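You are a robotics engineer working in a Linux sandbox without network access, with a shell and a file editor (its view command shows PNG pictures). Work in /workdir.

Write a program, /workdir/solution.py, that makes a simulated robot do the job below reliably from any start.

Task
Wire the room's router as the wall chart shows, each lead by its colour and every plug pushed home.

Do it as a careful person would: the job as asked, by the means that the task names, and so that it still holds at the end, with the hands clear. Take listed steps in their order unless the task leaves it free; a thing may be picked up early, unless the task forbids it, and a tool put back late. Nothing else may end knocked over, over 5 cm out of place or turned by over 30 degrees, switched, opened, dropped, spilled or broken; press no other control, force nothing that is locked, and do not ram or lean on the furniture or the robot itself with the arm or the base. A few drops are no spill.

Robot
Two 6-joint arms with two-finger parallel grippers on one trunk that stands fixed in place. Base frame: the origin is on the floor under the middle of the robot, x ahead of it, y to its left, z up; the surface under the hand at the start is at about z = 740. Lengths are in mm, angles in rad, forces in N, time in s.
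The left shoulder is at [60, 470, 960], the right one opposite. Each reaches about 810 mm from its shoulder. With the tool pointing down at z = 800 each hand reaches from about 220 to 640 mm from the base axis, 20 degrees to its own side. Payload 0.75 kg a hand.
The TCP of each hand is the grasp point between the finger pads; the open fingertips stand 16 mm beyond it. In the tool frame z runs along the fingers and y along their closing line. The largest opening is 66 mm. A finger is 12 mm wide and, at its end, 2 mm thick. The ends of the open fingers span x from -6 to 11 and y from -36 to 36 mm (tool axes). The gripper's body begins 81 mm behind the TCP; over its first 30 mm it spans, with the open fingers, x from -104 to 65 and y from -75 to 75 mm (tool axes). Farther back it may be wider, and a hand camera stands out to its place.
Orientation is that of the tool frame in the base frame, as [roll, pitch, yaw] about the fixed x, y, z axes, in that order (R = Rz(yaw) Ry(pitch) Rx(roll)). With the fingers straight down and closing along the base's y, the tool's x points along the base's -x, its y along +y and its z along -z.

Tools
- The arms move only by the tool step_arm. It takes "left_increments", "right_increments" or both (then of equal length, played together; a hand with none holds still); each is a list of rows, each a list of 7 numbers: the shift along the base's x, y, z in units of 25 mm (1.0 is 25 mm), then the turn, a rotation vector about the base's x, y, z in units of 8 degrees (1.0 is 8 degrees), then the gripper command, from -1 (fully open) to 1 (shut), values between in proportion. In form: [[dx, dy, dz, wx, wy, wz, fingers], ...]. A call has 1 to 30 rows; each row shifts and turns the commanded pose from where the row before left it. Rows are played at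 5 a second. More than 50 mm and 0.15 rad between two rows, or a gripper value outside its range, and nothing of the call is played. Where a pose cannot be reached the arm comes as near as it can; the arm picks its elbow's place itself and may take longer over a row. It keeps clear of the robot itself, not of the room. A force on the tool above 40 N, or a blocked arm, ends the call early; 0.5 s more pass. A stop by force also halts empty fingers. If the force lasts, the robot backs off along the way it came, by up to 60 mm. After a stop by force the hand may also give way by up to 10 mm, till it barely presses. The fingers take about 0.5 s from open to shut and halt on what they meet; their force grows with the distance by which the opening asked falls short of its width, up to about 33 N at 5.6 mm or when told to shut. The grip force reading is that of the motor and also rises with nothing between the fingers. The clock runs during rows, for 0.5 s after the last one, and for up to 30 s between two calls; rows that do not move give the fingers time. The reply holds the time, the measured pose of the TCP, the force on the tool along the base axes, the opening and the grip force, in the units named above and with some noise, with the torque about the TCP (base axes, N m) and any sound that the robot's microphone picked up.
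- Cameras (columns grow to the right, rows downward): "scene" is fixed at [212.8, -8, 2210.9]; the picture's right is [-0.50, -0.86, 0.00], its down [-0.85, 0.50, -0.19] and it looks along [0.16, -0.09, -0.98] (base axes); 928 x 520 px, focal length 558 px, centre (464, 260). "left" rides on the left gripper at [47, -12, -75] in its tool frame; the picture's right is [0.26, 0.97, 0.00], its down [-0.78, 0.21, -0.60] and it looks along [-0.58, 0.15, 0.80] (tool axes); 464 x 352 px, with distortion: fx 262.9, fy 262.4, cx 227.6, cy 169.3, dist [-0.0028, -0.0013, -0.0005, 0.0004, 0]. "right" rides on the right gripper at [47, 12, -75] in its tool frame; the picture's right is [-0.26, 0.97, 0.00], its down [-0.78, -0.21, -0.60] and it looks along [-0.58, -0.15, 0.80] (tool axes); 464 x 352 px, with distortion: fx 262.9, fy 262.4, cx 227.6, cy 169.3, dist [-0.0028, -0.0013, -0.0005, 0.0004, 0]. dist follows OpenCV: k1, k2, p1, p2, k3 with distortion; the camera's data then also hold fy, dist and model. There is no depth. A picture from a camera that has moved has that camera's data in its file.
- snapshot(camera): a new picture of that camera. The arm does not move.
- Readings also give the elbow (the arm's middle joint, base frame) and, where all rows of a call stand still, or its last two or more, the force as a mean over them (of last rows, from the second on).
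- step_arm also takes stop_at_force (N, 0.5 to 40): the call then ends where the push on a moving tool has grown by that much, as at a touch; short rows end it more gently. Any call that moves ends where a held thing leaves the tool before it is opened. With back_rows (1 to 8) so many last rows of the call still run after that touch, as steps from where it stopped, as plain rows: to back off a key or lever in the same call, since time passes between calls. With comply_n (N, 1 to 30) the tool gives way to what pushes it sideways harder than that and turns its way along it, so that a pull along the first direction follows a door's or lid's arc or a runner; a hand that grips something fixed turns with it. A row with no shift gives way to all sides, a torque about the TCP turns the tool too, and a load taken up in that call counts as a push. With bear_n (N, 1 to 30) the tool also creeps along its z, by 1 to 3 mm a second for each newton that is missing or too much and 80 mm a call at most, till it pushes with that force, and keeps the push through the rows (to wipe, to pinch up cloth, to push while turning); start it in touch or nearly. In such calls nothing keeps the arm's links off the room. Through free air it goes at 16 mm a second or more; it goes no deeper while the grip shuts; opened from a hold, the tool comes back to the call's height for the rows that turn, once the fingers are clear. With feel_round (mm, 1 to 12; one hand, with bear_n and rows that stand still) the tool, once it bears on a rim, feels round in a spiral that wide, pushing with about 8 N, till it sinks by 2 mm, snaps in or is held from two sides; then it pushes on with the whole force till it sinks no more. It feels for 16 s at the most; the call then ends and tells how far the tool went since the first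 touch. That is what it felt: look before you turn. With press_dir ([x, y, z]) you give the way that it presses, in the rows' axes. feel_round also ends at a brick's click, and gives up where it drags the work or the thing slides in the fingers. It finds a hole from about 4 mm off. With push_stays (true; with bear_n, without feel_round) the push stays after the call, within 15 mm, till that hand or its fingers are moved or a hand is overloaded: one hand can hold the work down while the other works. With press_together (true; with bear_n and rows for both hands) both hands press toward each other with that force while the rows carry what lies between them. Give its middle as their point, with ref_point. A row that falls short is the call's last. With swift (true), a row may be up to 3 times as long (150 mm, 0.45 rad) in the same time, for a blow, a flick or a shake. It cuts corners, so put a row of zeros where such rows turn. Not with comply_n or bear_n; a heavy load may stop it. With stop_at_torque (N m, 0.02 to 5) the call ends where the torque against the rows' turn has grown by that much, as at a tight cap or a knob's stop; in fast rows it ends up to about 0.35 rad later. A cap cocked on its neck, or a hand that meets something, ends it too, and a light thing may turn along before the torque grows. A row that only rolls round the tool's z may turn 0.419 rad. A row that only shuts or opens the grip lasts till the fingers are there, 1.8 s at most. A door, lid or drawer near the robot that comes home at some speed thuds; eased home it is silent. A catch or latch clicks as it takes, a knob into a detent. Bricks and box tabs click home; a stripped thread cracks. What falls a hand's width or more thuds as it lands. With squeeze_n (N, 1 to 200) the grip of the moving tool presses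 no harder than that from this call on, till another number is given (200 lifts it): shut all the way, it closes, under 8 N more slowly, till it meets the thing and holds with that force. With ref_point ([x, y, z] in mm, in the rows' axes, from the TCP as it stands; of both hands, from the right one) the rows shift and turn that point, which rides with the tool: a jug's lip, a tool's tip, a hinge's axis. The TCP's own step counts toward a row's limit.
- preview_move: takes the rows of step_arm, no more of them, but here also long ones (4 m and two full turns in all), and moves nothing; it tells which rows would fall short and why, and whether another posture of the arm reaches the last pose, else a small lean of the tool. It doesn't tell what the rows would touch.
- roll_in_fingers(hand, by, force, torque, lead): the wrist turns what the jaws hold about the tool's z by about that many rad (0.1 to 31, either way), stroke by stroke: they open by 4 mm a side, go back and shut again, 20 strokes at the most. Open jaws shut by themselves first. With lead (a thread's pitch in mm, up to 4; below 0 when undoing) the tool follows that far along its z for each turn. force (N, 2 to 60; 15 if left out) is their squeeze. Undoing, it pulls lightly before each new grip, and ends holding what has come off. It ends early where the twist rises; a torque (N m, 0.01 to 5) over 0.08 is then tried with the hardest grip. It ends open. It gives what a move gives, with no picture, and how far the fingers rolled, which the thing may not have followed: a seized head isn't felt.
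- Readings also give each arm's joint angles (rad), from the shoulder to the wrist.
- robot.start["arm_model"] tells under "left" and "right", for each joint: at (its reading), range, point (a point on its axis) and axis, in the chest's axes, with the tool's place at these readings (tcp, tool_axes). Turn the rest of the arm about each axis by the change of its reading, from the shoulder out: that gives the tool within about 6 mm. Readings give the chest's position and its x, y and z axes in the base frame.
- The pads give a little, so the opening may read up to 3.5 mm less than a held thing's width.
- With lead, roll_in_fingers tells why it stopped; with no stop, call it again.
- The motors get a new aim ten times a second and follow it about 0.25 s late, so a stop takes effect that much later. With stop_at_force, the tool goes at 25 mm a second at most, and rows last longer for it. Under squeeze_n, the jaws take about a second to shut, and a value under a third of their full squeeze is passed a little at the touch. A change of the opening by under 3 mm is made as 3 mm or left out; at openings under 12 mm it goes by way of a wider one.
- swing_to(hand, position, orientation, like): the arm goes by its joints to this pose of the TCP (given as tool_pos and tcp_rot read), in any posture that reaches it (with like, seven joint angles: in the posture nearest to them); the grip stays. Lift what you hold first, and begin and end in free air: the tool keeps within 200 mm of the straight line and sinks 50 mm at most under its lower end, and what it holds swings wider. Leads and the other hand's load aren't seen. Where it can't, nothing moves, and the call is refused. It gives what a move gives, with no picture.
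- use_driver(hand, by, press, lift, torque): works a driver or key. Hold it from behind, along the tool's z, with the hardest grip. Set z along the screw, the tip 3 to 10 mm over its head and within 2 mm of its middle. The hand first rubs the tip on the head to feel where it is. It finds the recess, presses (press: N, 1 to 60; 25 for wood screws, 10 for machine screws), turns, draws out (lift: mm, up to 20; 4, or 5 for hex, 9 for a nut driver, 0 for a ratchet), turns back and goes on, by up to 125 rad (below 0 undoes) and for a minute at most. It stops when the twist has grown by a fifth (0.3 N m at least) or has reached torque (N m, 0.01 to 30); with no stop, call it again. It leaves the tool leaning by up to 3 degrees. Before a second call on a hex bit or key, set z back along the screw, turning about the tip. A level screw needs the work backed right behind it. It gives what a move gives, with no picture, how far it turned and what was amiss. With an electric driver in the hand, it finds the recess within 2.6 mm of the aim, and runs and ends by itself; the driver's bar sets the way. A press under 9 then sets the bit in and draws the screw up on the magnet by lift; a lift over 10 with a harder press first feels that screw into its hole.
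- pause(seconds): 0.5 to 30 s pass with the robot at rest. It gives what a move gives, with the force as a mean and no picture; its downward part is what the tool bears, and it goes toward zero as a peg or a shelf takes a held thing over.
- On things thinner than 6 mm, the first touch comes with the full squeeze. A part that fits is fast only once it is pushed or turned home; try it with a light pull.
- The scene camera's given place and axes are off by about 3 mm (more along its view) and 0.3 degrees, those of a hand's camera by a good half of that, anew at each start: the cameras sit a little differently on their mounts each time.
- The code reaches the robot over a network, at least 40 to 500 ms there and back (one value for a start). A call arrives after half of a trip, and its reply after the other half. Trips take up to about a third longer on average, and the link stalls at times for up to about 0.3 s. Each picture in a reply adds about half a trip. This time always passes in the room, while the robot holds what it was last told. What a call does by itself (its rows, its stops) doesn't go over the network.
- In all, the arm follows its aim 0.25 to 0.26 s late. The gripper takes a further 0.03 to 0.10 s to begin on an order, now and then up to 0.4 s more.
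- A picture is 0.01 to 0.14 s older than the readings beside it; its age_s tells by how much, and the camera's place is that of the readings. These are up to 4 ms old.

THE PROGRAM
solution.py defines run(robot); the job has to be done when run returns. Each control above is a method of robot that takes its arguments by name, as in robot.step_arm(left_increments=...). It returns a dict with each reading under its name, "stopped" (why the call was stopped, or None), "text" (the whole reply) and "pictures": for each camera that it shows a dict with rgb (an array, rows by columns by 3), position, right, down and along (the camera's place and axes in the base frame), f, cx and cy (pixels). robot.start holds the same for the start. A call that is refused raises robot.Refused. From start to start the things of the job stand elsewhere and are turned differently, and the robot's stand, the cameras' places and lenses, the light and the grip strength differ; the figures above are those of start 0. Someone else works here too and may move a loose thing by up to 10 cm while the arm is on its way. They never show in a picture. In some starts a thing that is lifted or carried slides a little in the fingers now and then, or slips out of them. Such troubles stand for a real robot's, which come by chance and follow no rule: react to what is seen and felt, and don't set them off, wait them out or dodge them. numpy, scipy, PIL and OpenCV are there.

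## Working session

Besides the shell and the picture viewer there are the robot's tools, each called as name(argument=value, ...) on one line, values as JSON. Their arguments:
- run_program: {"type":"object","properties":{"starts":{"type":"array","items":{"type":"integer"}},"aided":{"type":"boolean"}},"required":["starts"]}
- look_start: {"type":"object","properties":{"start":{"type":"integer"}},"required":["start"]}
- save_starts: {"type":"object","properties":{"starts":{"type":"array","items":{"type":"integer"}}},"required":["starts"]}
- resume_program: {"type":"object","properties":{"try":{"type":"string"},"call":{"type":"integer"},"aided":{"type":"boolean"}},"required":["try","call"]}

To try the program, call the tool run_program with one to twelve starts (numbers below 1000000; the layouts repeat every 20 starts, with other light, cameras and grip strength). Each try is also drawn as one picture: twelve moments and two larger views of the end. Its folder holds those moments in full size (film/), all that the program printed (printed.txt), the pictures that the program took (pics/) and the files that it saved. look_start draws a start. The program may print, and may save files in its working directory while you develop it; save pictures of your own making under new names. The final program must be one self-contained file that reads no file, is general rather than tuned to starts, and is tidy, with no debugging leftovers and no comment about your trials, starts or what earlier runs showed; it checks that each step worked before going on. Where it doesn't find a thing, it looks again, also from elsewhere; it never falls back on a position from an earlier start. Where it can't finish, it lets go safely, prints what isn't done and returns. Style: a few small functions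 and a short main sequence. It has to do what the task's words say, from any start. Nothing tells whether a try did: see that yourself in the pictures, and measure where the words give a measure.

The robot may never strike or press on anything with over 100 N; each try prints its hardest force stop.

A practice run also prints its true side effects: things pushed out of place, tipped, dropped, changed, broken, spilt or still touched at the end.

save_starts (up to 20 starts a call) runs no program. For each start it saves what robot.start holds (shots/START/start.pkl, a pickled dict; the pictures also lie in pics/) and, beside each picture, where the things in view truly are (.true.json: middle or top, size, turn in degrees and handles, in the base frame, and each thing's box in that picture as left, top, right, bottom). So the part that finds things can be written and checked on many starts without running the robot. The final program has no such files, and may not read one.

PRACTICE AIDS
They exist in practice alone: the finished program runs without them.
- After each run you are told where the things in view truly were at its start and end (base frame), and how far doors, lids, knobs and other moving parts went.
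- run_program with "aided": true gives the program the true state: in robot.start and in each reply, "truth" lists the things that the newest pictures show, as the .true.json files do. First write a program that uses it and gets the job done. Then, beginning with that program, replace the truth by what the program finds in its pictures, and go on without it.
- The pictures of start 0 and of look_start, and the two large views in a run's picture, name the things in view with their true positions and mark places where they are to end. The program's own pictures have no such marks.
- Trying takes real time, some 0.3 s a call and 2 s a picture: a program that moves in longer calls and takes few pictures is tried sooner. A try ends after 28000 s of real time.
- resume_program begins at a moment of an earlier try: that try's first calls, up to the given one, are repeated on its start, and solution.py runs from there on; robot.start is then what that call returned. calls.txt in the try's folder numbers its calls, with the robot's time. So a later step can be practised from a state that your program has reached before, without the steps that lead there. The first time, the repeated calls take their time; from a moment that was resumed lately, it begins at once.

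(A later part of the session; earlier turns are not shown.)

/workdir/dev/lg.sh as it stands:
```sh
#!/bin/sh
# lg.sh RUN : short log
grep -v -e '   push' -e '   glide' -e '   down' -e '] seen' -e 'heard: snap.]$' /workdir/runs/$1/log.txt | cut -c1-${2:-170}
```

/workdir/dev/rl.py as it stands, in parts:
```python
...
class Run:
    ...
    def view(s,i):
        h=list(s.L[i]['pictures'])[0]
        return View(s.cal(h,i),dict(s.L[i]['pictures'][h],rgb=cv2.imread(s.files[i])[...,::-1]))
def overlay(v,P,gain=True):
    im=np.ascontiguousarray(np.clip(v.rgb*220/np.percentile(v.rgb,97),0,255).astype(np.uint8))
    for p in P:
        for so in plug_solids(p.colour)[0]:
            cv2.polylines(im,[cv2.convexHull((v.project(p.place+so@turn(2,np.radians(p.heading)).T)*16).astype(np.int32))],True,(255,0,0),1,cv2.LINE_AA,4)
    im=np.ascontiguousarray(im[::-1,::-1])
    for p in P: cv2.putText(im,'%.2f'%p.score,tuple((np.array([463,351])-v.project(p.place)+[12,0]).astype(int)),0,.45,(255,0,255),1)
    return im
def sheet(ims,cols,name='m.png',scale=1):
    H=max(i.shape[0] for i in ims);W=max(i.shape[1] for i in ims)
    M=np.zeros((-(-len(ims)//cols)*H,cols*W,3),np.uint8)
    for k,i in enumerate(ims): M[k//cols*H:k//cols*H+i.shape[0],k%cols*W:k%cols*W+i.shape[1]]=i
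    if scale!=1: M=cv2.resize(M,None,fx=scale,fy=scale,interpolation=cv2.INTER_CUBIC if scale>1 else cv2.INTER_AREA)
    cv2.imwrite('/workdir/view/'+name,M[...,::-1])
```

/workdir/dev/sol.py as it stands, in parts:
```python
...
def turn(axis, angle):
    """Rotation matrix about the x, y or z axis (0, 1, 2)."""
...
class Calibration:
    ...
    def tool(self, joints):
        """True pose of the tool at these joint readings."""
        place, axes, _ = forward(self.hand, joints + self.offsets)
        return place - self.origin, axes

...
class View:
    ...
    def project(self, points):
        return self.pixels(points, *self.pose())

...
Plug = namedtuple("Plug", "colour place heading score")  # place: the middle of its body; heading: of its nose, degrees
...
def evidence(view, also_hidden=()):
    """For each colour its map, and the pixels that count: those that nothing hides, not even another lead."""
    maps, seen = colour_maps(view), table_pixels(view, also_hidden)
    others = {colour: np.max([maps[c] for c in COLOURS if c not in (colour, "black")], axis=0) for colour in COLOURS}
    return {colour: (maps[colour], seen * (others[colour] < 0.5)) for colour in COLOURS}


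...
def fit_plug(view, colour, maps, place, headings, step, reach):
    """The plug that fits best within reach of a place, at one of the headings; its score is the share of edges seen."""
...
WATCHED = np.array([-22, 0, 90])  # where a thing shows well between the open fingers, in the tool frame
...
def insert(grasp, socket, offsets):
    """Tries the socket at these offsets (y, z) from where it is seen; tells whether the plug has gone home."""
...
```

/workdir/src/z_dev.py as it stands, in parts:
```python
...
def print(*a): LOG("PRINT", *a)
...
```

View /workdir/view/m.png

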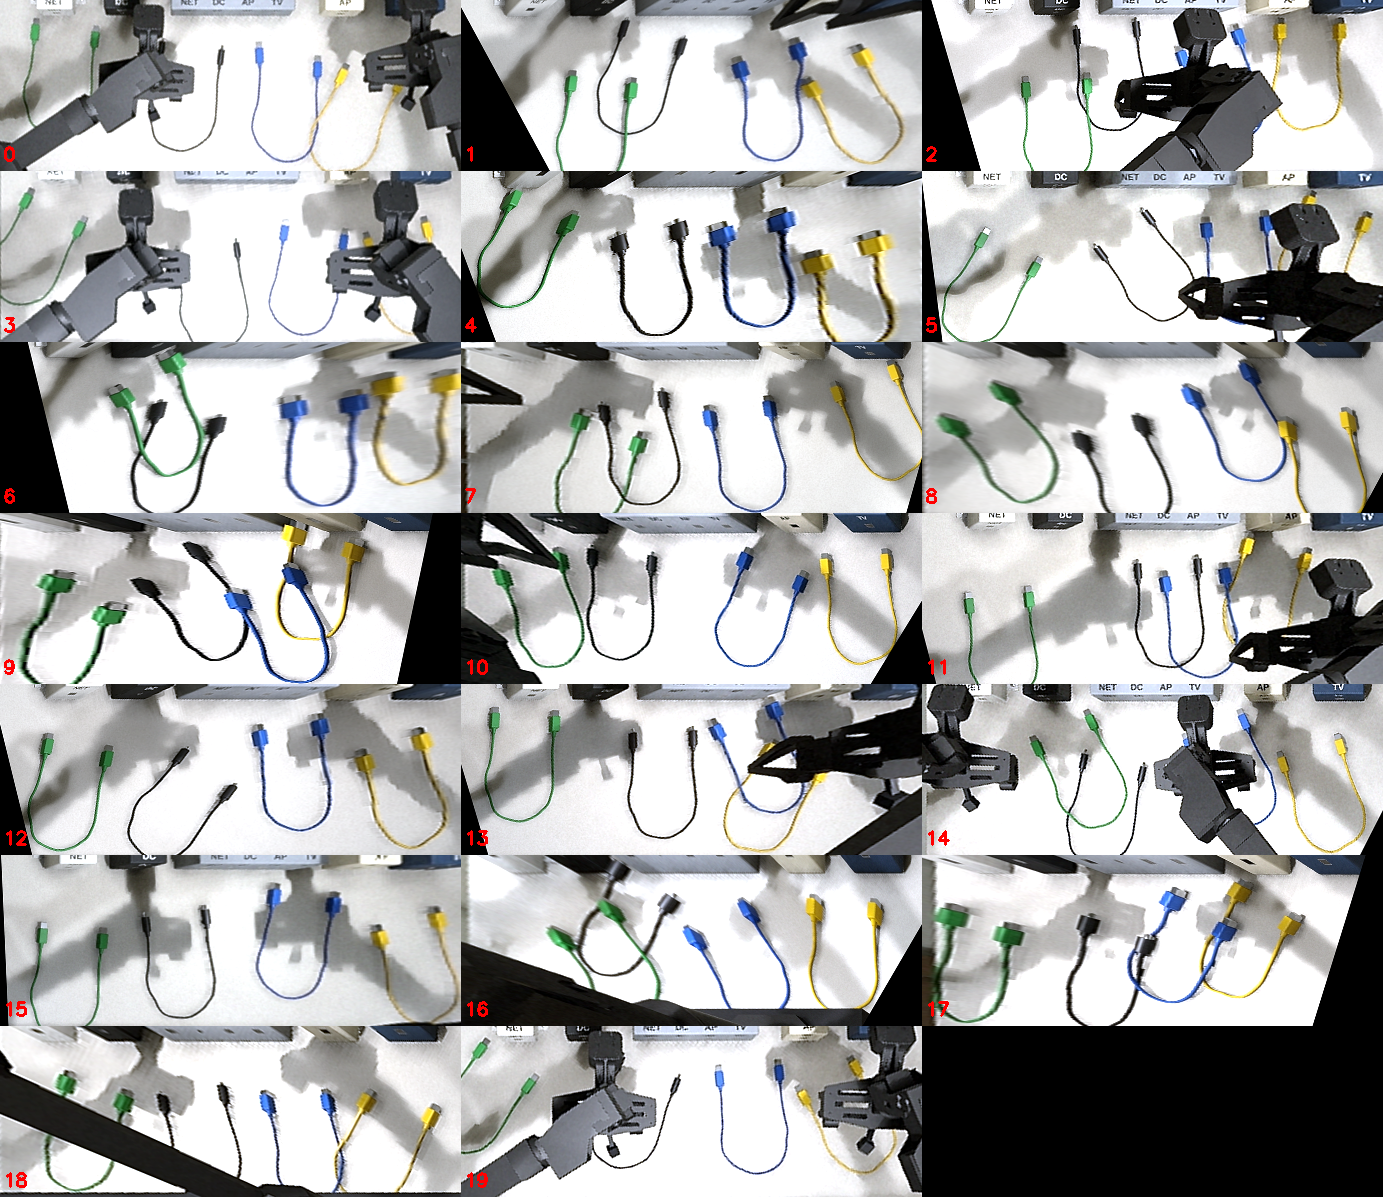

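```bash
cd /workdir
cat > dev/c2.py <<'E'
import sys; sys.path.insert(0,'dev')
from rl import *
R=Run(sys.argv[1]); y0=int(sys.argv[2]); ims=[]
for a in sys.argv[3:]:
    i=min(R.files,key=lambda k:abs(k+1-int(a))); v=R.view(i); j=i
    while R.L[j]['call'][0]!='step_arm': j-=1
    tp=v.calibration.tool(v.joints); c=tp[0]+tp[1]@WATCHED
    T=min([t for t in R.L[j]['truth'] if t['name'].startswith('black plug')],key=lambda t:np.linalg.norm(t['centre']-np.array([525.5,y0,740])-c))
    pl=np.array(T['centre'])-[525.5,y0,740]; P=Plug('black',pl,T['yaw']+90,1)
    im=overlay(v,[]); im2=overlay(v,[P]); u=(np.array([463,351])-v.project(pl)).astype(int)
    crop=lambda m: cv2.resize(cv2.getRectSubPix(m,(120,120),(float(u[0]),float(u[1]))),None,fx=3,fy=3,interpolation=cv2.INTER_CUBIC)
    ims+=[crop(im),crop(im2)]
    ev=evidence(v)['black']; nose=turn(2,np.radians(P.heading))[:,0]
    print(i+1,T['tilt'],[round(fit_plug(v,'black',ev,pl+d*nose,[P.heading],.6,1.3).score,2) for d in range(-12,13,2)])
sheet(ims,4)
E
python dev/c2.py 014_start3 -65 51 142 61 152
```

```text
51 90 [0.0, 0.0, 0.0, 0.0, 0.0, 0.0, 0.0, 0.0, 0.0, 0.0, 0.0, 0.0, 0.0]
142 104 [0.0, 0.0, 0.0, 0.0, 0.0, 0.0, 0.0, 0.0, 0.0, 0.0, 0.0, 0.0, 0.0]
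61 90 [0.35, 0.0, 0.0, 0.0, 0.3, 0.0, 0.3, 0.0, 0.0, 0.0, 0.0, 0.0, 0.0]
152 103 [0.0, 0.17, 0.0, 0.0, 0.0, 0.14, 0.0, 0.0, 0.0, 0.15, 0.0, 0.0, 0.17]
```

View /workdir/view/m.png

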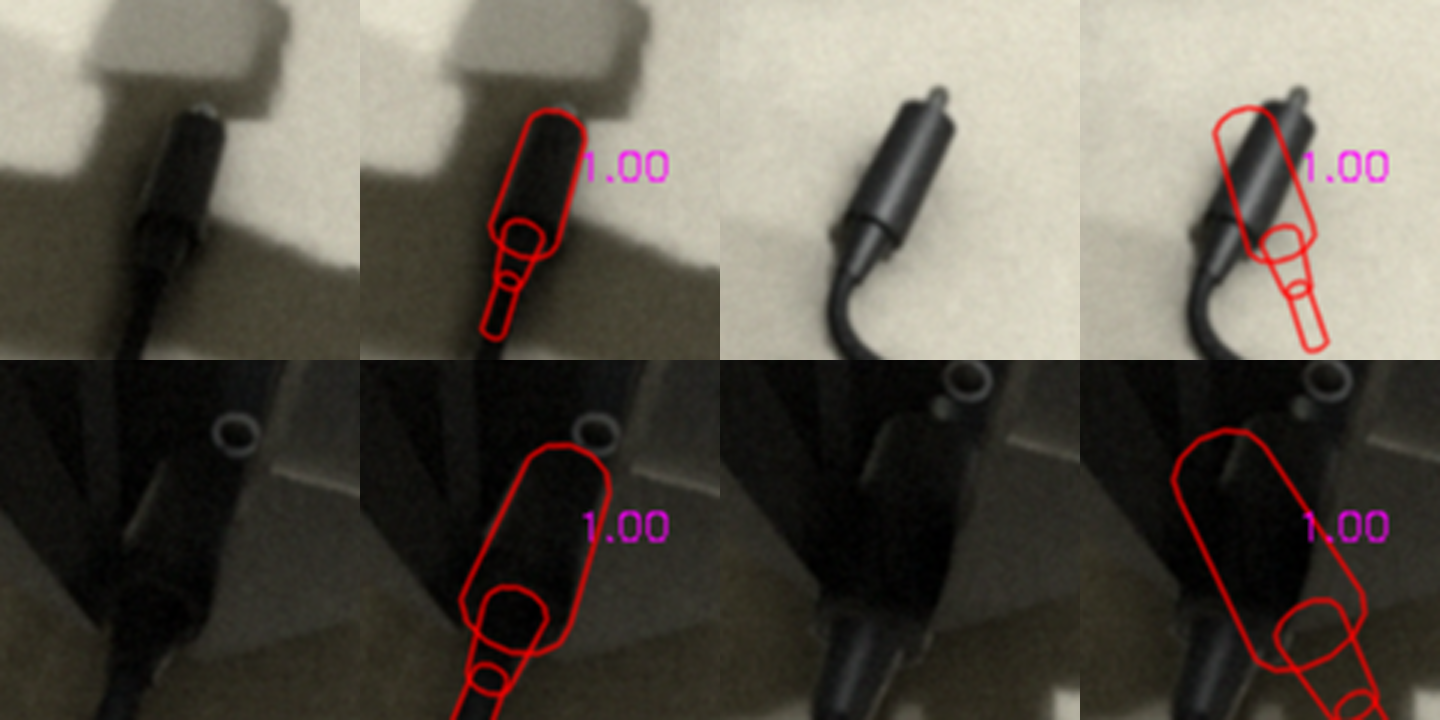

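```bash
cd /workdir
dev/lg.sh 014_start7 140 | grep -v -e askew | head -44; echo; dev/lg.sh 014_start9 140 | grep -v -e askew | head -50
```

```text
[10 14] left [524.2 -66.7 740. ] [ 0.2 -0.2  0.2 -1.6  0.6  0. ] [-5.5  1.2  2.1]
[19 27] right [538.8 -65.  740.6] [ 1.1  0.3 -0.4 -3.1 -3.1  1.6] [-1.4 -0.   3.6]
[36 47] WALK green (285, 410)
[44 69] PLAN green left [-122.5  232.3] -22 -3 20 -> [([-90. , 357.5,   7. ]), 18.784684433341024]
[46 72] watch [-0.1 -0.5  0. ] 0.0 0.88 0.89
[51 80] took 14.9 [-0.5 -0.  13.1]
[52 82] TEXT ['stopped in row 8 (left hand): the held thing left the tool; the commanded pose is now the measured one']
[52 82] PRINT the left arm was stopped: stopped in row 8 (left hand): the held thing left the tool; the commanded pose is now the measured o
[65 98] PLAN green left [-120.9  237.9] -20 -3 20 -> [([-90. , 357.5,   7. ]), 17.934353528916834]
[67 103] watch [ 0.1 -1.1  0. ] 0.0 0.88 0.91
[72 111] took 14.9 [-1.3  0.  13.7]
[89 136] PLAN green left [-169.3  117. ] -20 -3 20 -> [([-90. , 287.5,   7. ]), 25.57347319498658]
[91 141] watch [-0.6  0.   0. ] 0.0 0.85 0.85
[96 149] took 14.9 [-0.8  0.  13.9]
[109 172] WALK black (-10, 216)
[117 187] PLAN black left [-82.1 192.7] -16 -3 20 -> [Socket(device='power supply', word='DC', y=215)]
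[119 193] watch [ 0.5 -1.2  0. ] -1.5 0.84 0.9
[124 202] took 12.5 [-1.3  0.  13.7]
[129 209] held [-6.4 -0.4  0. ] 0.54 label [ 0.  -0.1  0.1]
[134 215] poke (0, -0.3) [-2.5 -1.4 -0.5]
[135 218] pushed 14 [-0.4 -1.4 -0.6] [-5.5  0.8  5.8] []
[140 224] held [-0.6 -0.   0. ] 0.5 label [ 0.  -0.1  0.1]
[145 230] poke (0, -1.9) [-3.  -1.3 -0.9]
[146 234] pushed 14 [-1.4 -1.2 -1.2] [-4.  -0.9  3.2] []
[151 239] held [8.7 0.  0. ] 0.49 label [ 0.  -0.2  0. ]
[156 245] poke (0, 1.3) [ 2.9 -2.2  7.7]
[160 261] pushed 27 [ 5.2 -3.3 -1.5] [-6.8  0.9  2.1] []
[172 278] held [-7.6  0.2  0. ] 0.52 label [ 0.   0.  -0.2]
[177 285] poke (0, -0.3) [-1.1 -1.  -0.6]
[178 288] pushed 14 [ 1.2 -0.5 -0.5] [-3.9 -1.7  3.7] []
[183 293] held [-0.2 -0.6  0. ] 0.51 label [ 0.  -0.2  0.1]
[188 300] poke (0, -1.9) [-1.4 -1.3 -0.6]
[189 303] pushed 14 [ 0.9 -0.8 -0.5] [-2.  -1.3  5.1] []
[194 308] held [-0.4  0.2  0. ] 0.49 label [ 0.  -0.  -0.1]
[199 314] poke (0, 1.3) [-1.7 -1.4 -2.8]
[200 318] pushed 14 [-0.2 -1.4 -2.4] [-4.6  0.8  1.1] []
[205 323] held [0.1 0.1 0. ] 0.53 label [ 0.  -0.  -0.2]
[210 329] poke (1.5, -0.3) [-2.1 -2.5 -0.8]
[211 332] pushed 14 [-0.1 -2.3 -0.9] [-2.2 -1.6  2. ] []
[216 338] held [-0.5  0.1  0. ] 0.5 label [ 0.  -0.2 -0.1]
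[221 344] poke (-1.5, -0.3) [-1.8  0.6 -1.5]
[222 347] pushed 14 [ 0.2  0.7 -1.3] [-6.3  2.2  3. ] []
[227 352] held [ 8.6 -0.3  0. ] 0.48 label [ 0.  -0.2 -0.1]
[232 359] poke (0, -3.5) [ 1.6 -0.5 -1.7]

[10 16] left [535.1 -65.6 740.6] [-0.4 -0.1 -0.2  1.1 -1.9 -1.9] [ 0.9 -1.4 -1.9]
[20 32] right [527.8 -65.6 741.1] [-0.  -0.  -0.3  0.1  0.2 -2.8] [-2.7  0.   0.8]
[37 56] WALK green (285, 410)
[41 74] PLAN green left [-104.2  331.2] -30 -3 15 -> [([-90. , 357.5,   7. ]), 3.9414647251367567]
[43 79] watch [-1.   0.1  0. ] -1.5 0.87 0.89
[48 89] took 14.8 [-3.7  0.  12.8]
[63 114] PLAN green left [-167.6  229.1] -30 -3 15 -> [([-90. , 287.5,   7. ]), 8.758093765676024]
[65 119] watch [-0.5 -0.1  0. ] -1.5 0.88 0.88
[70 129] took 14.8 [ 0.2  0.  12.3]
[83 151] WALK black (-10, 216)
[91 170] PLAN black left [-113.3  156.7] 36 -3 20 -> [Socket(device='power supply', word='DC', y=215)]
[93 173] watch [-0.1  0.7  0. ] 0.0 0.82 0.92
[99 185] took 12.6 [-2.3 -0.  12.9]
[104 194] held [-5.3 -1.1  0. ] 0.47 label [ 0.  -0.5  0.1]
[109 202] poke (0, -0.3) [-2.4 -1.4 -0.7]
[110 205] pushed 14 [ 0.3 -1.3 -1.6] [-3.7 -0.5  3.7] []
[115 211] held [7.5 0.5 0. ] 0.51 label [ 0.  -0.3 -0. ]
[120 218] poke (0, -1.9) [ 2.4 -0.8  0. ]
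[129 240] seat power supply DC 15 [-0.1  0.1  0. ] 0.45 [-0.3  1.3  0. ] 3 0.49
[134 251] PLAN black right [-40.3  58.1] -6 -3 20 -> [Socket(device='router', word='DC', y=28)]
[136 257] watch [-6.7  3.   0. ] 3.0 0.62 0.89
[141 266] took 12.2 [-0.9  0.  14.5]
[146 274] held [9.7 0.3 0. ] 0.67 label [ 0.  -0.   0.1]
[151 282] poke (0, -0.3) [ 1.8  4.8 10.3]
[154 294] TEXT ['stopped in row 11 (right hand): the arm was blocked; the commanded pose is now the measured one']
[154 294] PRINT the right arm was stopped: stopped in row 11 (right hand): the arm was blocked; the commanded pose is now the measured one
[164 310] seat router DC 15 [-4.   0.5  0. ] 0.0 [-12.5   1.5   0. ] 0 0.38
[170 321] PRINT the fingers are 0.0 mm apart, so the black plug is not between them
[192 353] PLAN black right [-66.   28.1] -16 -3 20 -> [Socket(device='router', word='DC', y=28)]
[194 364] watch [-7.5  1.9  0. ] -1.5 0.71 0.9
[200 375] took 12.6 [-2.9  0.  13.2]
[205 383] held [4.2 0.2 0. ] 0.66 label [ 0.  -0.1  0.1]
[210 390] poke (0, -0.3) [-1.3  1.5 -3.5]
[211 394] pushed 14 [ 0.1  0.3 -6.7] [-0.3  3.7 -0.1] []
[216 401] held [11.5 -1.1  0. ] 0.58 label [ 0.  -0.   0.4]
[221 409] poke (0, -1.9) [ 2.6  0.5 -0.2]
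[225 427] TEXT ['stopped in row 11 (right hand): the force on the tool passed its limit at 40 N (the readings are from after the stop); the 
[225 427] PRINT the right arm was stopped: stopped in row 11 (right hand): the force on the tool passed its limit at 40 N (the readings are 
[234 444] seat router DC 15 [-3.3 -1.   0. ] 0.23 [-12.5  -8.8   0. ] -18 0.3
[239 454] PRINT the fingers are 0.0 mm apart, so the black plug is not between them
[261 485] PLAN black right [-57.4  42. ] 52 -3 20 -> [Socket(device='router', word='DC', y=28)]
[263 496] watch [-1.3 -0.4  0. ] 6.0 0.81 0.86
[268 505] took 12.6 [-1.1  0.  13.1]
[273 515] held [ 6.  -0.7  0. ] 0.61 label [ 0.  -0.1  0.5]
[278 523] poke (0, -0.3) [ 4.3  2.7 12. ]
[281 535] TEXT ['stopped in row 11 (right hand): the arm was blocked; the commanded pose is now the measured one']
[281 535] PRINT the right arm was stopped: stopped in row 11 (right hand): the arm was blocked; the commanded pose is now the measured one
[291 553] seat router DC 15 [-3.4  0.1  0. ] 0.26 [2.5 1.4 0. ] 9 0.24
[308 577] PLAN black right [-75.7  36.9] 34 -3 20 -> [Socket(device='router', word='DC', y=28)]
[310 588] watch [2.8 3.2 0. ] 4.5 0.82 0.87
```

```bash
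cd /workdir && ls src dev && wc -l src/*
```

```text
dev:
build.sh
c1.py
c2.py
cal.pkl
cal2.pkl
common.py
exp1.py
f1.py
f2.py
f3.py
felt.py
film.py
fing.py
fing2.py
fing3.py
h1.py
held.py
lay.py
lg.sh
lib0.py
mont.py
obs.pkl
p1_old.py
pics.py
raw.py
rl.py
scn.py
servo.py
servo2.py
servo3.py
sol.py
sol_old.py
src_v1
src_v2
t1.py
t2.py
t3.py
t4.py
t5.py
t6.py
t7.py
t8.py
top.npy
top.py
track.py
v1.py
v2.py
v3.py
v4.py
v5.py
v6.py
v7.py
v8.py

src:
p1.py
p2.py
p3.py
p5.py
p6.py
p7.py
z_dev.py
  319 src/p1.py
  133 src/p2.py
  116 src/p3.py
  163 src/p5.py
   96 src/p6.py
  230 src/p7.py
   36 src/z_dev.py
 1093 total
```

```bash
cd /workdir && cat src/p1*.py
```

```text
"""Wires the router as the wall chart shows.

Places are in the table frame unless said otherwise: the origin lies on the table under the middle of the
router's front, x runs into the devices, y to the left and z up. Lengths are in mm.
"""
from collections import namedtuple

import cv2
import numpy as np
from scipy.optimize import least_squares
from scipy.spatial.transform import Rotation

SIDE = {"left": 1, "right": -1}
X, Y, Z = np.eye(3)

# ---------------------------------------------------------------- the devices

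Device = namedtuple("Device", "y width depth lettering")  # lettering: 1 light on dark, -1 dark on light
Socket = namedtuple("Socket", "device word y")
Label = namedtuple("Label", "socket centre up size")

DEVICES = {"data outlet": Device(345, 70, 70, -1), "power supply": Device(215, 70, 110, 1),
           "router": Device(0, 240, 130, -1), "access point": Device(-215, 72, 100, -1),
           "TV receiver": Device(-360, 100, 120, 1)}
SOCKETS = [Socket("data outlet", "NET", 345), Socket("power supply", "DC", 215), Socket("router", "NET", 84),
           Socket("router", "DC", 28), Socket("router", "AP", -28), Socket("router", "TV", -84),
           Socket("access point", "AP", -215), Socket("TV receiver", "TV", -360)]
DEVICE_HEIGHT, SOCKET_HEIGHT = 62.4, 28.0
FRONT_LABELS = [Label(s, np.array([0, s.y, 51.6]), Z, 8.9) for s in SOCKETS]
TOP_LABELS = [Label(s, np.array([14.2, s.y, DEVICE_HEIGHT]), X, 11.0) for s in SOCKETS]

# Letter: (advance, outlines as x, y, x, y, ...) in hundredths of the letter's height.
GLYPHS = {
    "N": (105, [[71, 0, 28, 77, 28, 0, 10, 0, 10, 100, 34, 100, 77, 22, 77, 100, 95, 100, 95, 0]]),
    "E": (97, [[10, 0, 10, 100, 88, 100, 88, 84, 31, 84, 31, 59, 84, 59, 84, 43, 31, 43, 31, 16, 91, 16, 91, 0]]),
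    "T": (89, [[55, 84, 55, 0, 34, 0, 34, 84, 2, 84, 2, 100, 87, 100, 87, 84]]),
    "D": (105, [[10, 0, 10, 100, 55, 100, 85, 87, 99, 51, 88, 17, 58, 0],
                [31, 16, 31, 84, 55, 83, 72, 72, 78, 51, 71, 27, 52, 16]]),
    "C": (105, [[56, 15, 73, 20, 83, 34, 101, 27, 84, 6, 56, -1, 19, 12, 6, 50, 19, 88, 56, 101, 84, 94, 100, 74,
                 81, 69, 72, 81, 56, 85, 34, 76, 27, 50, 35, 24]]),
    "A": (105, [[80, 0, 72, 26, 33, 26, 25, 0, 4, 0, 40, 100, 65, 100, 101, 0], [52, 85, 38, 41, 67, 41]]),
    "P": (97, [[10, 0, 10, 100, 60, 100, 82, 92, 92, 68, 82, 44, 58, 35, 31, 35, 31, 0],
               [31, 51, 31, 84, 58, 83, 71, 68, 60, 52]]),
    "V": (97, [[59, 0, 38, 0, 1, 100, 23, 100, 49, 17, 74, 100, 96, 100]]),
}

# ---------------------------------------------------------------- arm geometry

UPPER_ARM, FOREARM, HAND = 305.94, 300.0, 200.0
FLANGE_TO_TOOL = np.array([[0, 0, 1.0], [0, 1, 0], [-1, 0, 0]])
# Outline of the open finger at +y as its camera sees it, in the tool frame: inner edge, tip, outer edge.
FINGER = np.array([[-14.0, 33, -52], [-3.5, 33, 17], [6.8, 33, 16.5], [6.8, 34.5, 16.5], [18, 61, -44]])


def turn(axis, angle):
    """Rotation matrix about the x, y or z axis (0, 1, 2)."""
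    i, j = (axis + 1) % 3, (axis + 2) % 3
    m = np.eye(3)
    m[i, i] = m[j, j] = np.cos(angle)
    m[j, i], m[i, j] = np.sin(angle), -np.sin(angle)
    return m


def tool_axes(heading, tilt):
    """Fingers down, leaning by tilt towards the heading and closing across it (degrees)."""
    return turn(2, np.radians(heading)) @ turn(1, -np.radians(tilt)) @ np.diag([-1.0, 1, -1])


def shoulder(hand):
    return np.array([60.0, 470 * SIDE[hand], 960])


def forward(hand, joints):
    """Place and axes of the tool in the base frame, and a point and direction of each joint's axis."""
    place, axes, hinges = shoulder(hand), np.eye(3), []
    for angle, axis, length in zip(joints, (2, 1, 1, 0, 1, 0), (0, UPPER_ARM, FOREARM, 0, 0, HAND)):
        hinges.append((place, axes[:, axis]))
        axes = axes @ turn(axis, angle)
        place = place + length * axes[:, 0]
    return place, axes @ FLANGE_TO_TOOL, hinges


def inverse(hand, place, axes):
    """Joint angles, elbow up, for a pose in the base frame; the arm is stretched out if it is too far."""
    wrist = place - HAND * axes[:, 2] - shoulder(hand)
    span = np.linalg.norm(wrist)
    waist, rise = np.arctan2(wrist[1], wrist[0]), np.arcsin(wrist[2] / span)
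    upper = rise + np.arccos(min(1, (UPPER_ARM ** 2 + span ** 2 - FOREARM ** 2) / (2 * UPPER_ARM * span)))
    fore = rise - np.arccos(min(1, (FOREARM ** 2 + span ** 2 - UPPER_ARM ** 2) / (2 * FOREARM * span)))
    rest = (turn(2, waist) @ turn(1, -fore)).T @ axes @ FLANGE_TO_TOOL.T
    return np.r_[waist, -upper, upper - fore, Rotation.from_matrix(rest).as_euler("XYX")]


def read_pose(reply, hand):
    return np.array(reply[hand + "_tool_pos"], float), Rotation.from_euler("xyz", reply[hand + "_tcp_rot"]).as_matrix()


def camera_pose(picture):
    return np.array(picture["position"], float), np.array([picture[k] for k in ("right", "down", "along")], float).T


# ---------------------------------------------------------------- calibration

class Calibration:
    """Where the table frame lies for one arm, and how far its joint readings and its camera's mount are off."""
    EXPECTED = np.r_[525, 0, 740, np.zeros(12)]
    SPREAD = np.r_[12, 300, 3, np.radians([1.2, 0.6, 0.7, 1.7, 1.7, 3]), 2, 2, 2, np.radians([0.25, 0.25, 0.25])]

    def __init__(self, hand, start):
        self.hand = hand
        self.values = self.EXPECTED.copy()
        self.origin, self.offsets, self.mount_shift, self.mount_turn = np.split(self.values, [3, 9, 12])
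        self.sightings = {}  # for each viewpoint: the view, points in the table frame, their pixels
        self.fingertips = None  # a view, points in the tool frame, their pixels
        self.white = np.full(3, 180.0)  # the table's colour in this camera
        place, axes = read_pose(start, hand)
        eye, eye_axes = camera_pose(start["pictures"][hand])
        self.mount = axes.T @ (eye - place), axes.T @ eye_axes

    def tool(self, joints):
        """True pose of the tool at these joint readings."""
        place, axes, _ = forward(self.hand, joints + self.offsets)
        return place - self.origin, axes

    def joints(self, place, axes):
        """Joint readings at which the tool truly has this pose."""
        return inverse(self.hand, place + self.origin, axes) - self.offsets

    def eye(self):
        """True pose of the camera in the tool frame."""
        return self.mount[0] + self.mount_shift, cv2.Rodrigues(self.mount_turn)[0] @ self.mount[1]

    def add(self, view, points, found):
        """Takes in that these points appear at the found places; a newer view from nearby replaces an older one."""
        cell = tuple(np.round(forward(self.hand, view.joints)[0] / 60))
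        self.sightings[cell] = view, np.array(points), view.project(found)
        self.fit()

    def fit(self):
        def misfit(scaled):
            self.values[:] = self.EXPECTED + scaled * self.SPREAD
            tip_view, tips, tip_pixels = self.fingertips
            seen = [view.project(points) - pixels for view, points, pixels in self.sightings.values()]
            seen = np.concatenate(seen + [tip_view.project_held(tips) - tip_pixels]).ravel() / 0.4
            return np.r_[seen / (1 + seen ** 2 / 4) ** 0.25, scaled]

        misfit(least_squares(misfit, (self.values - self.EXPECTED) / self.SPREAD, method="lm", ftol=1e-4).x)


class View:
    """A picture of a hand's camera, placed by the calibration as it now stands."""

    def __init__(self, calibration, picture):
        self.calibration = calibration
        self.rgb = np.asarray(picture["rgb"], np.float32)
        self.grey = self.rgb.mean(axis=2)
        self.focal = np.array([picture["f"], picture.get("fy", picture["f"])])
        self.centre = np.array([picture["cx"], picture["cy"]])
        self.dist = np.array(picture.get("dist", np.zeros(5)), float)
        eye, eye_axes = camera_pose(picture)
        mount, mount_axes = calibration.mount
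        axes = eye_axes @ mount_axes.T
        self.joints = inverse(calibration.hand, eye - axes @ mount, axes)

    def pose(self):
        place, axes = self.calibration.tool(self.joints)
        eye, eye_axes = self.calibration.eye()
        return place + axes @ eye, axes @ eye_axes

    def pixels(self, points, place, axes):
        rays = (np.asarray(points, float) - place) @ axes
        flat = np.clip(rays[..., :2] / np.maximum(rays[..., 2:], 1), -2, 2)
        square = (flat ** 2).sum(axis=-1, keepdims=True)
        k1, k2, p1, p2, k3 = self.dist
        tangent = np.array([p2, p1])
        radial = 1 + square * (k1 + square * (k2 + square * k3)) + 2 * (flat * tangent).sum(axis=-1, keepdims=True)
        return self.centre + self.focal * (flat * radial + square * tangent)

    def project(self, points):
        return self.pixels(points, *self.pose())

    def project_held(self, points):
        """Pixels of points given in the tool frame."""
        return self.pixels(points, *self.calibration.eye())

    def fingers(self):
        return [self.project_held(FINGER * [1, side, 1]) for side in (1, -1)]

    def clear(self):
        """1 where the picture is not hidden by the open fingers."""
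        hidden = np.zeros(self.grey.shape, np.uint8)
        for outline in self.fingers():
            ends = [outline[tip] + 4 * (outline[end] - outline[tip]) for end, tip in ((-1, -2), (0, 1))]
            cv2.fillPoly(hidden, [np.round(np.vstack([outline, ends])).astype(np.int32)], 1)
        return 1.0 - cv2.dilate(hidden, np.ones((9, 9))).astype(np.float32)

    def sample(self, image, points):
        return cv2.remap(image, self.project(points).astype(np.float32), None, cv2.INTER_LINEAR)


def grid(centre, across, down, half_width, half_height, step):
    """Points of a plane as rows and columns of a picture."""
    columns, rows = (np.arange(-round(half / step), round(half / step) + 1) * step for half in (half_width, half_height))
    return centre + columns[None, :, None] * across + rows[:, None, None] * down


def draw(outlines, shape):
    """Filled outlines (pixels) with soft edges."""
    fine = np.zeros((shape[0] * 8, shape[1] * 8), np.uint8)
    cv2.fillPoly(fine, [np.round(np.asarray(o) * 8 + 3.5).astype(np.int32) for o in outlines], 255)
    return cv2.resize(fine, shape[::-1], interpolation=cv2.INTER_AREA).astype(np.float32) / 255


def peak(scores):
    """Best score and its place (column, row) from the map's middle, between the pixels; 0 if it is on the rim."""
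    row, column = np.unravel_index(scores.argmax(), scores.shape)
    place = np.array([column, row]) - (np.array(scores.shape[::-1]) - 1) / 2
    if not (0 < row < scores.shape[0] - 1 and 0 < column < scores.shape[1] - 1):
        return 0.0, place
    for i, (a, b, c) in enumerate((scores[row, column - 1:column + 2], scores[row - 1:row + 2, column])):
        place[i] += (a - c) / (2 * (a - 2 * b + c) - 1e-9)
    return float(scores[row, column]), place


def sight_fingertips(views):
    """Adds both fingertips, which stay dark in all pictures of one hand, to the calibration."""
    view = views[0]
    brightest = np.max([v.grey for v in views], axis=0)
    pixels = []
    for outline in view.fingers():
        tip = outline[1:3].mean(axis=0)
        column, row = np.round(tip).astype(int)
        patch = brightest[row - 40:row + 41, column - 40:column + 41]
        dark, light = np.percentile(patch, [10, 60])
        shape = cv2.GaussianBlur(draw([outline - [column - 22, row - 22]], (45, 45)), (0, 0), 0.8)
        shade = np.clip((light - patch) / (light - dark), 0.2, 0.8).astype(np.float32)
        score, shift = peak(cv2.matchTemplate(shade, shape, cv2.TM_CCOEFF_NORMED))
        if score < 0.85:
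            return False
        pixels.append(tip + shift)
    tips = FINGER[1:3].mean(axis=0) * np.array([[1, 1, 1], [1, -1, 1]])
    view.calibration.fingertips = view, tips, np.array(pixels)
    view.calibration.fit()
    return True


def word_picture(word, height):
    """The word, so many pixels high, in the middle of a narrow margin."""
    outlines, pen = [], 0
    for letter in word:
        advance, shapes = GLYPHS[letter]
        outlines += [np.reshape(shape, (-1, 2)) + [pen, 0] for shape in shapes]
        pen += advance
    half = np.round(np.array([pen / 2 + 15, 75]) * height / 100).astype(int)
    return draw([(o - [pen / 2, 50]) * [1, -1] * height / 100 + half for o in outlines], tuple(2 * half[::-1] + 1))


def word_scores(view, points, label, step):
    """How well the label's word matches at each place of a plane, whatever shadows fall on it."""
    patch = np.log(view.sample(view.grey, points) + 8) * DEVICES[label.socket.device].lettering
    stroke = 2 * round(0.22 * label.size / step) + 1
    ink = cv2.morphologyEx(patch, cv2.MORPH_TOPHAT, np.ones((stroke, stroke)))
    blur = 0.8 / np.maximum(label_scale(view, label), 0.3) / step
    word = cv2.GaussianBlur(word_picture(label.socket.word, label.size / step), (0, 0), blur[0], sigmaY=blur[1])
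    return cv2.matchTemplate(ink, word, cv2.TM_CCOEFF_NORMED)


def label_scale(view, label):
    """Pixels to the mm, across and up the label."""
    middle, *beside = view.project(label.centre + np.array([0 * Y, Y, label.up]))
    return np.linalg.norm(beside - middle, axis=1)


def find_label(view, label, reach):
    """Where on its face the label appears, if it does within reach of its place."""
    step = 0.4
    points = grid(label.centre, -Y, -label.up, reach + label.size * 1.7, reach + label.size * 0.8, step)
    score, shift = peak(word_scores(view, points, label, step))
    return label.centre - step * (shift[0] * Y + shift[1] * label.up) if score > 0.7 else None


def sight_labels(view):
    """Adds the labels that are in plain sight to the calibration, and tells how many they were."""
    clear, seen = view.clear(), []
    for label in FRONT_LABELS + TOP_LABELS:
        face = grid(label.centre, Y, label.up, label.size * 0.55 * len(label.socket.word), label.size * 0.6, 2)
        if label_scale(view, label).min() * label.size > 5 and view.sample(clear, face).min() > 0.99:
            found = find_label(view, label, 12)
            if found is not None:
                seen.append((label.centre, found))
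    if seen:
        view.calibration.add(view, *zip(*seen))
    return len(seen)


def find_row(view):
    """Seeks the row of labels on the devices' tops, wherever it stands to the side, and fits the calibration."""
    step, best = 1.0, (0, [])
    for skew in np.radians([-6, -3, 0, 3, 6]):
        across, down = -turn(2, skew)[:, 1], -turn(2, skew)[:, 0]
        pivot = np.array([TOP_LABELS[0].centre[0], view.pose()[0][1], DEVICE_HEIGHT])
        maps = []
        for label in TOP_LABELS:
            centre = pivot - across * (label.centre[1] - pivot[1])
            points = grid(centre, across, down, 380, 70, step)
            scores = word_scores(view, points, label._replace(centre=pivot), step)
            top, left = (np.array(points.shape[:2]) - scores.shape) // 2
            scores = np.pad(scores, ((top, top), (left, left))) * (view.sample(view.clear(), points) > 0.99)
            maps.append((label, points, scores))
        votes = sum(np.maximum(cv2.dilate(scores, np.ones((7, 15))) - 0.5, 0) for _, _, scores in maps)
        row, column = np.unravel_index(votes.argmax(), votes.shape)
        if votes.max() > best[0]:
            near = np.s_[max(row - 3, 0):row + 4, max(column - 7, 0):column + 8]
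            best = votes.max(), [(label.centre, points[near].reshape(-1, 3)[scores[near].argmax()])
                                 for label, points, scores in maps if scores[near].max() > 0.62]
    if len(best[1]) < 3:
        return False
    view.calibration.add(view, *zip(*best[1]))
    return True
```

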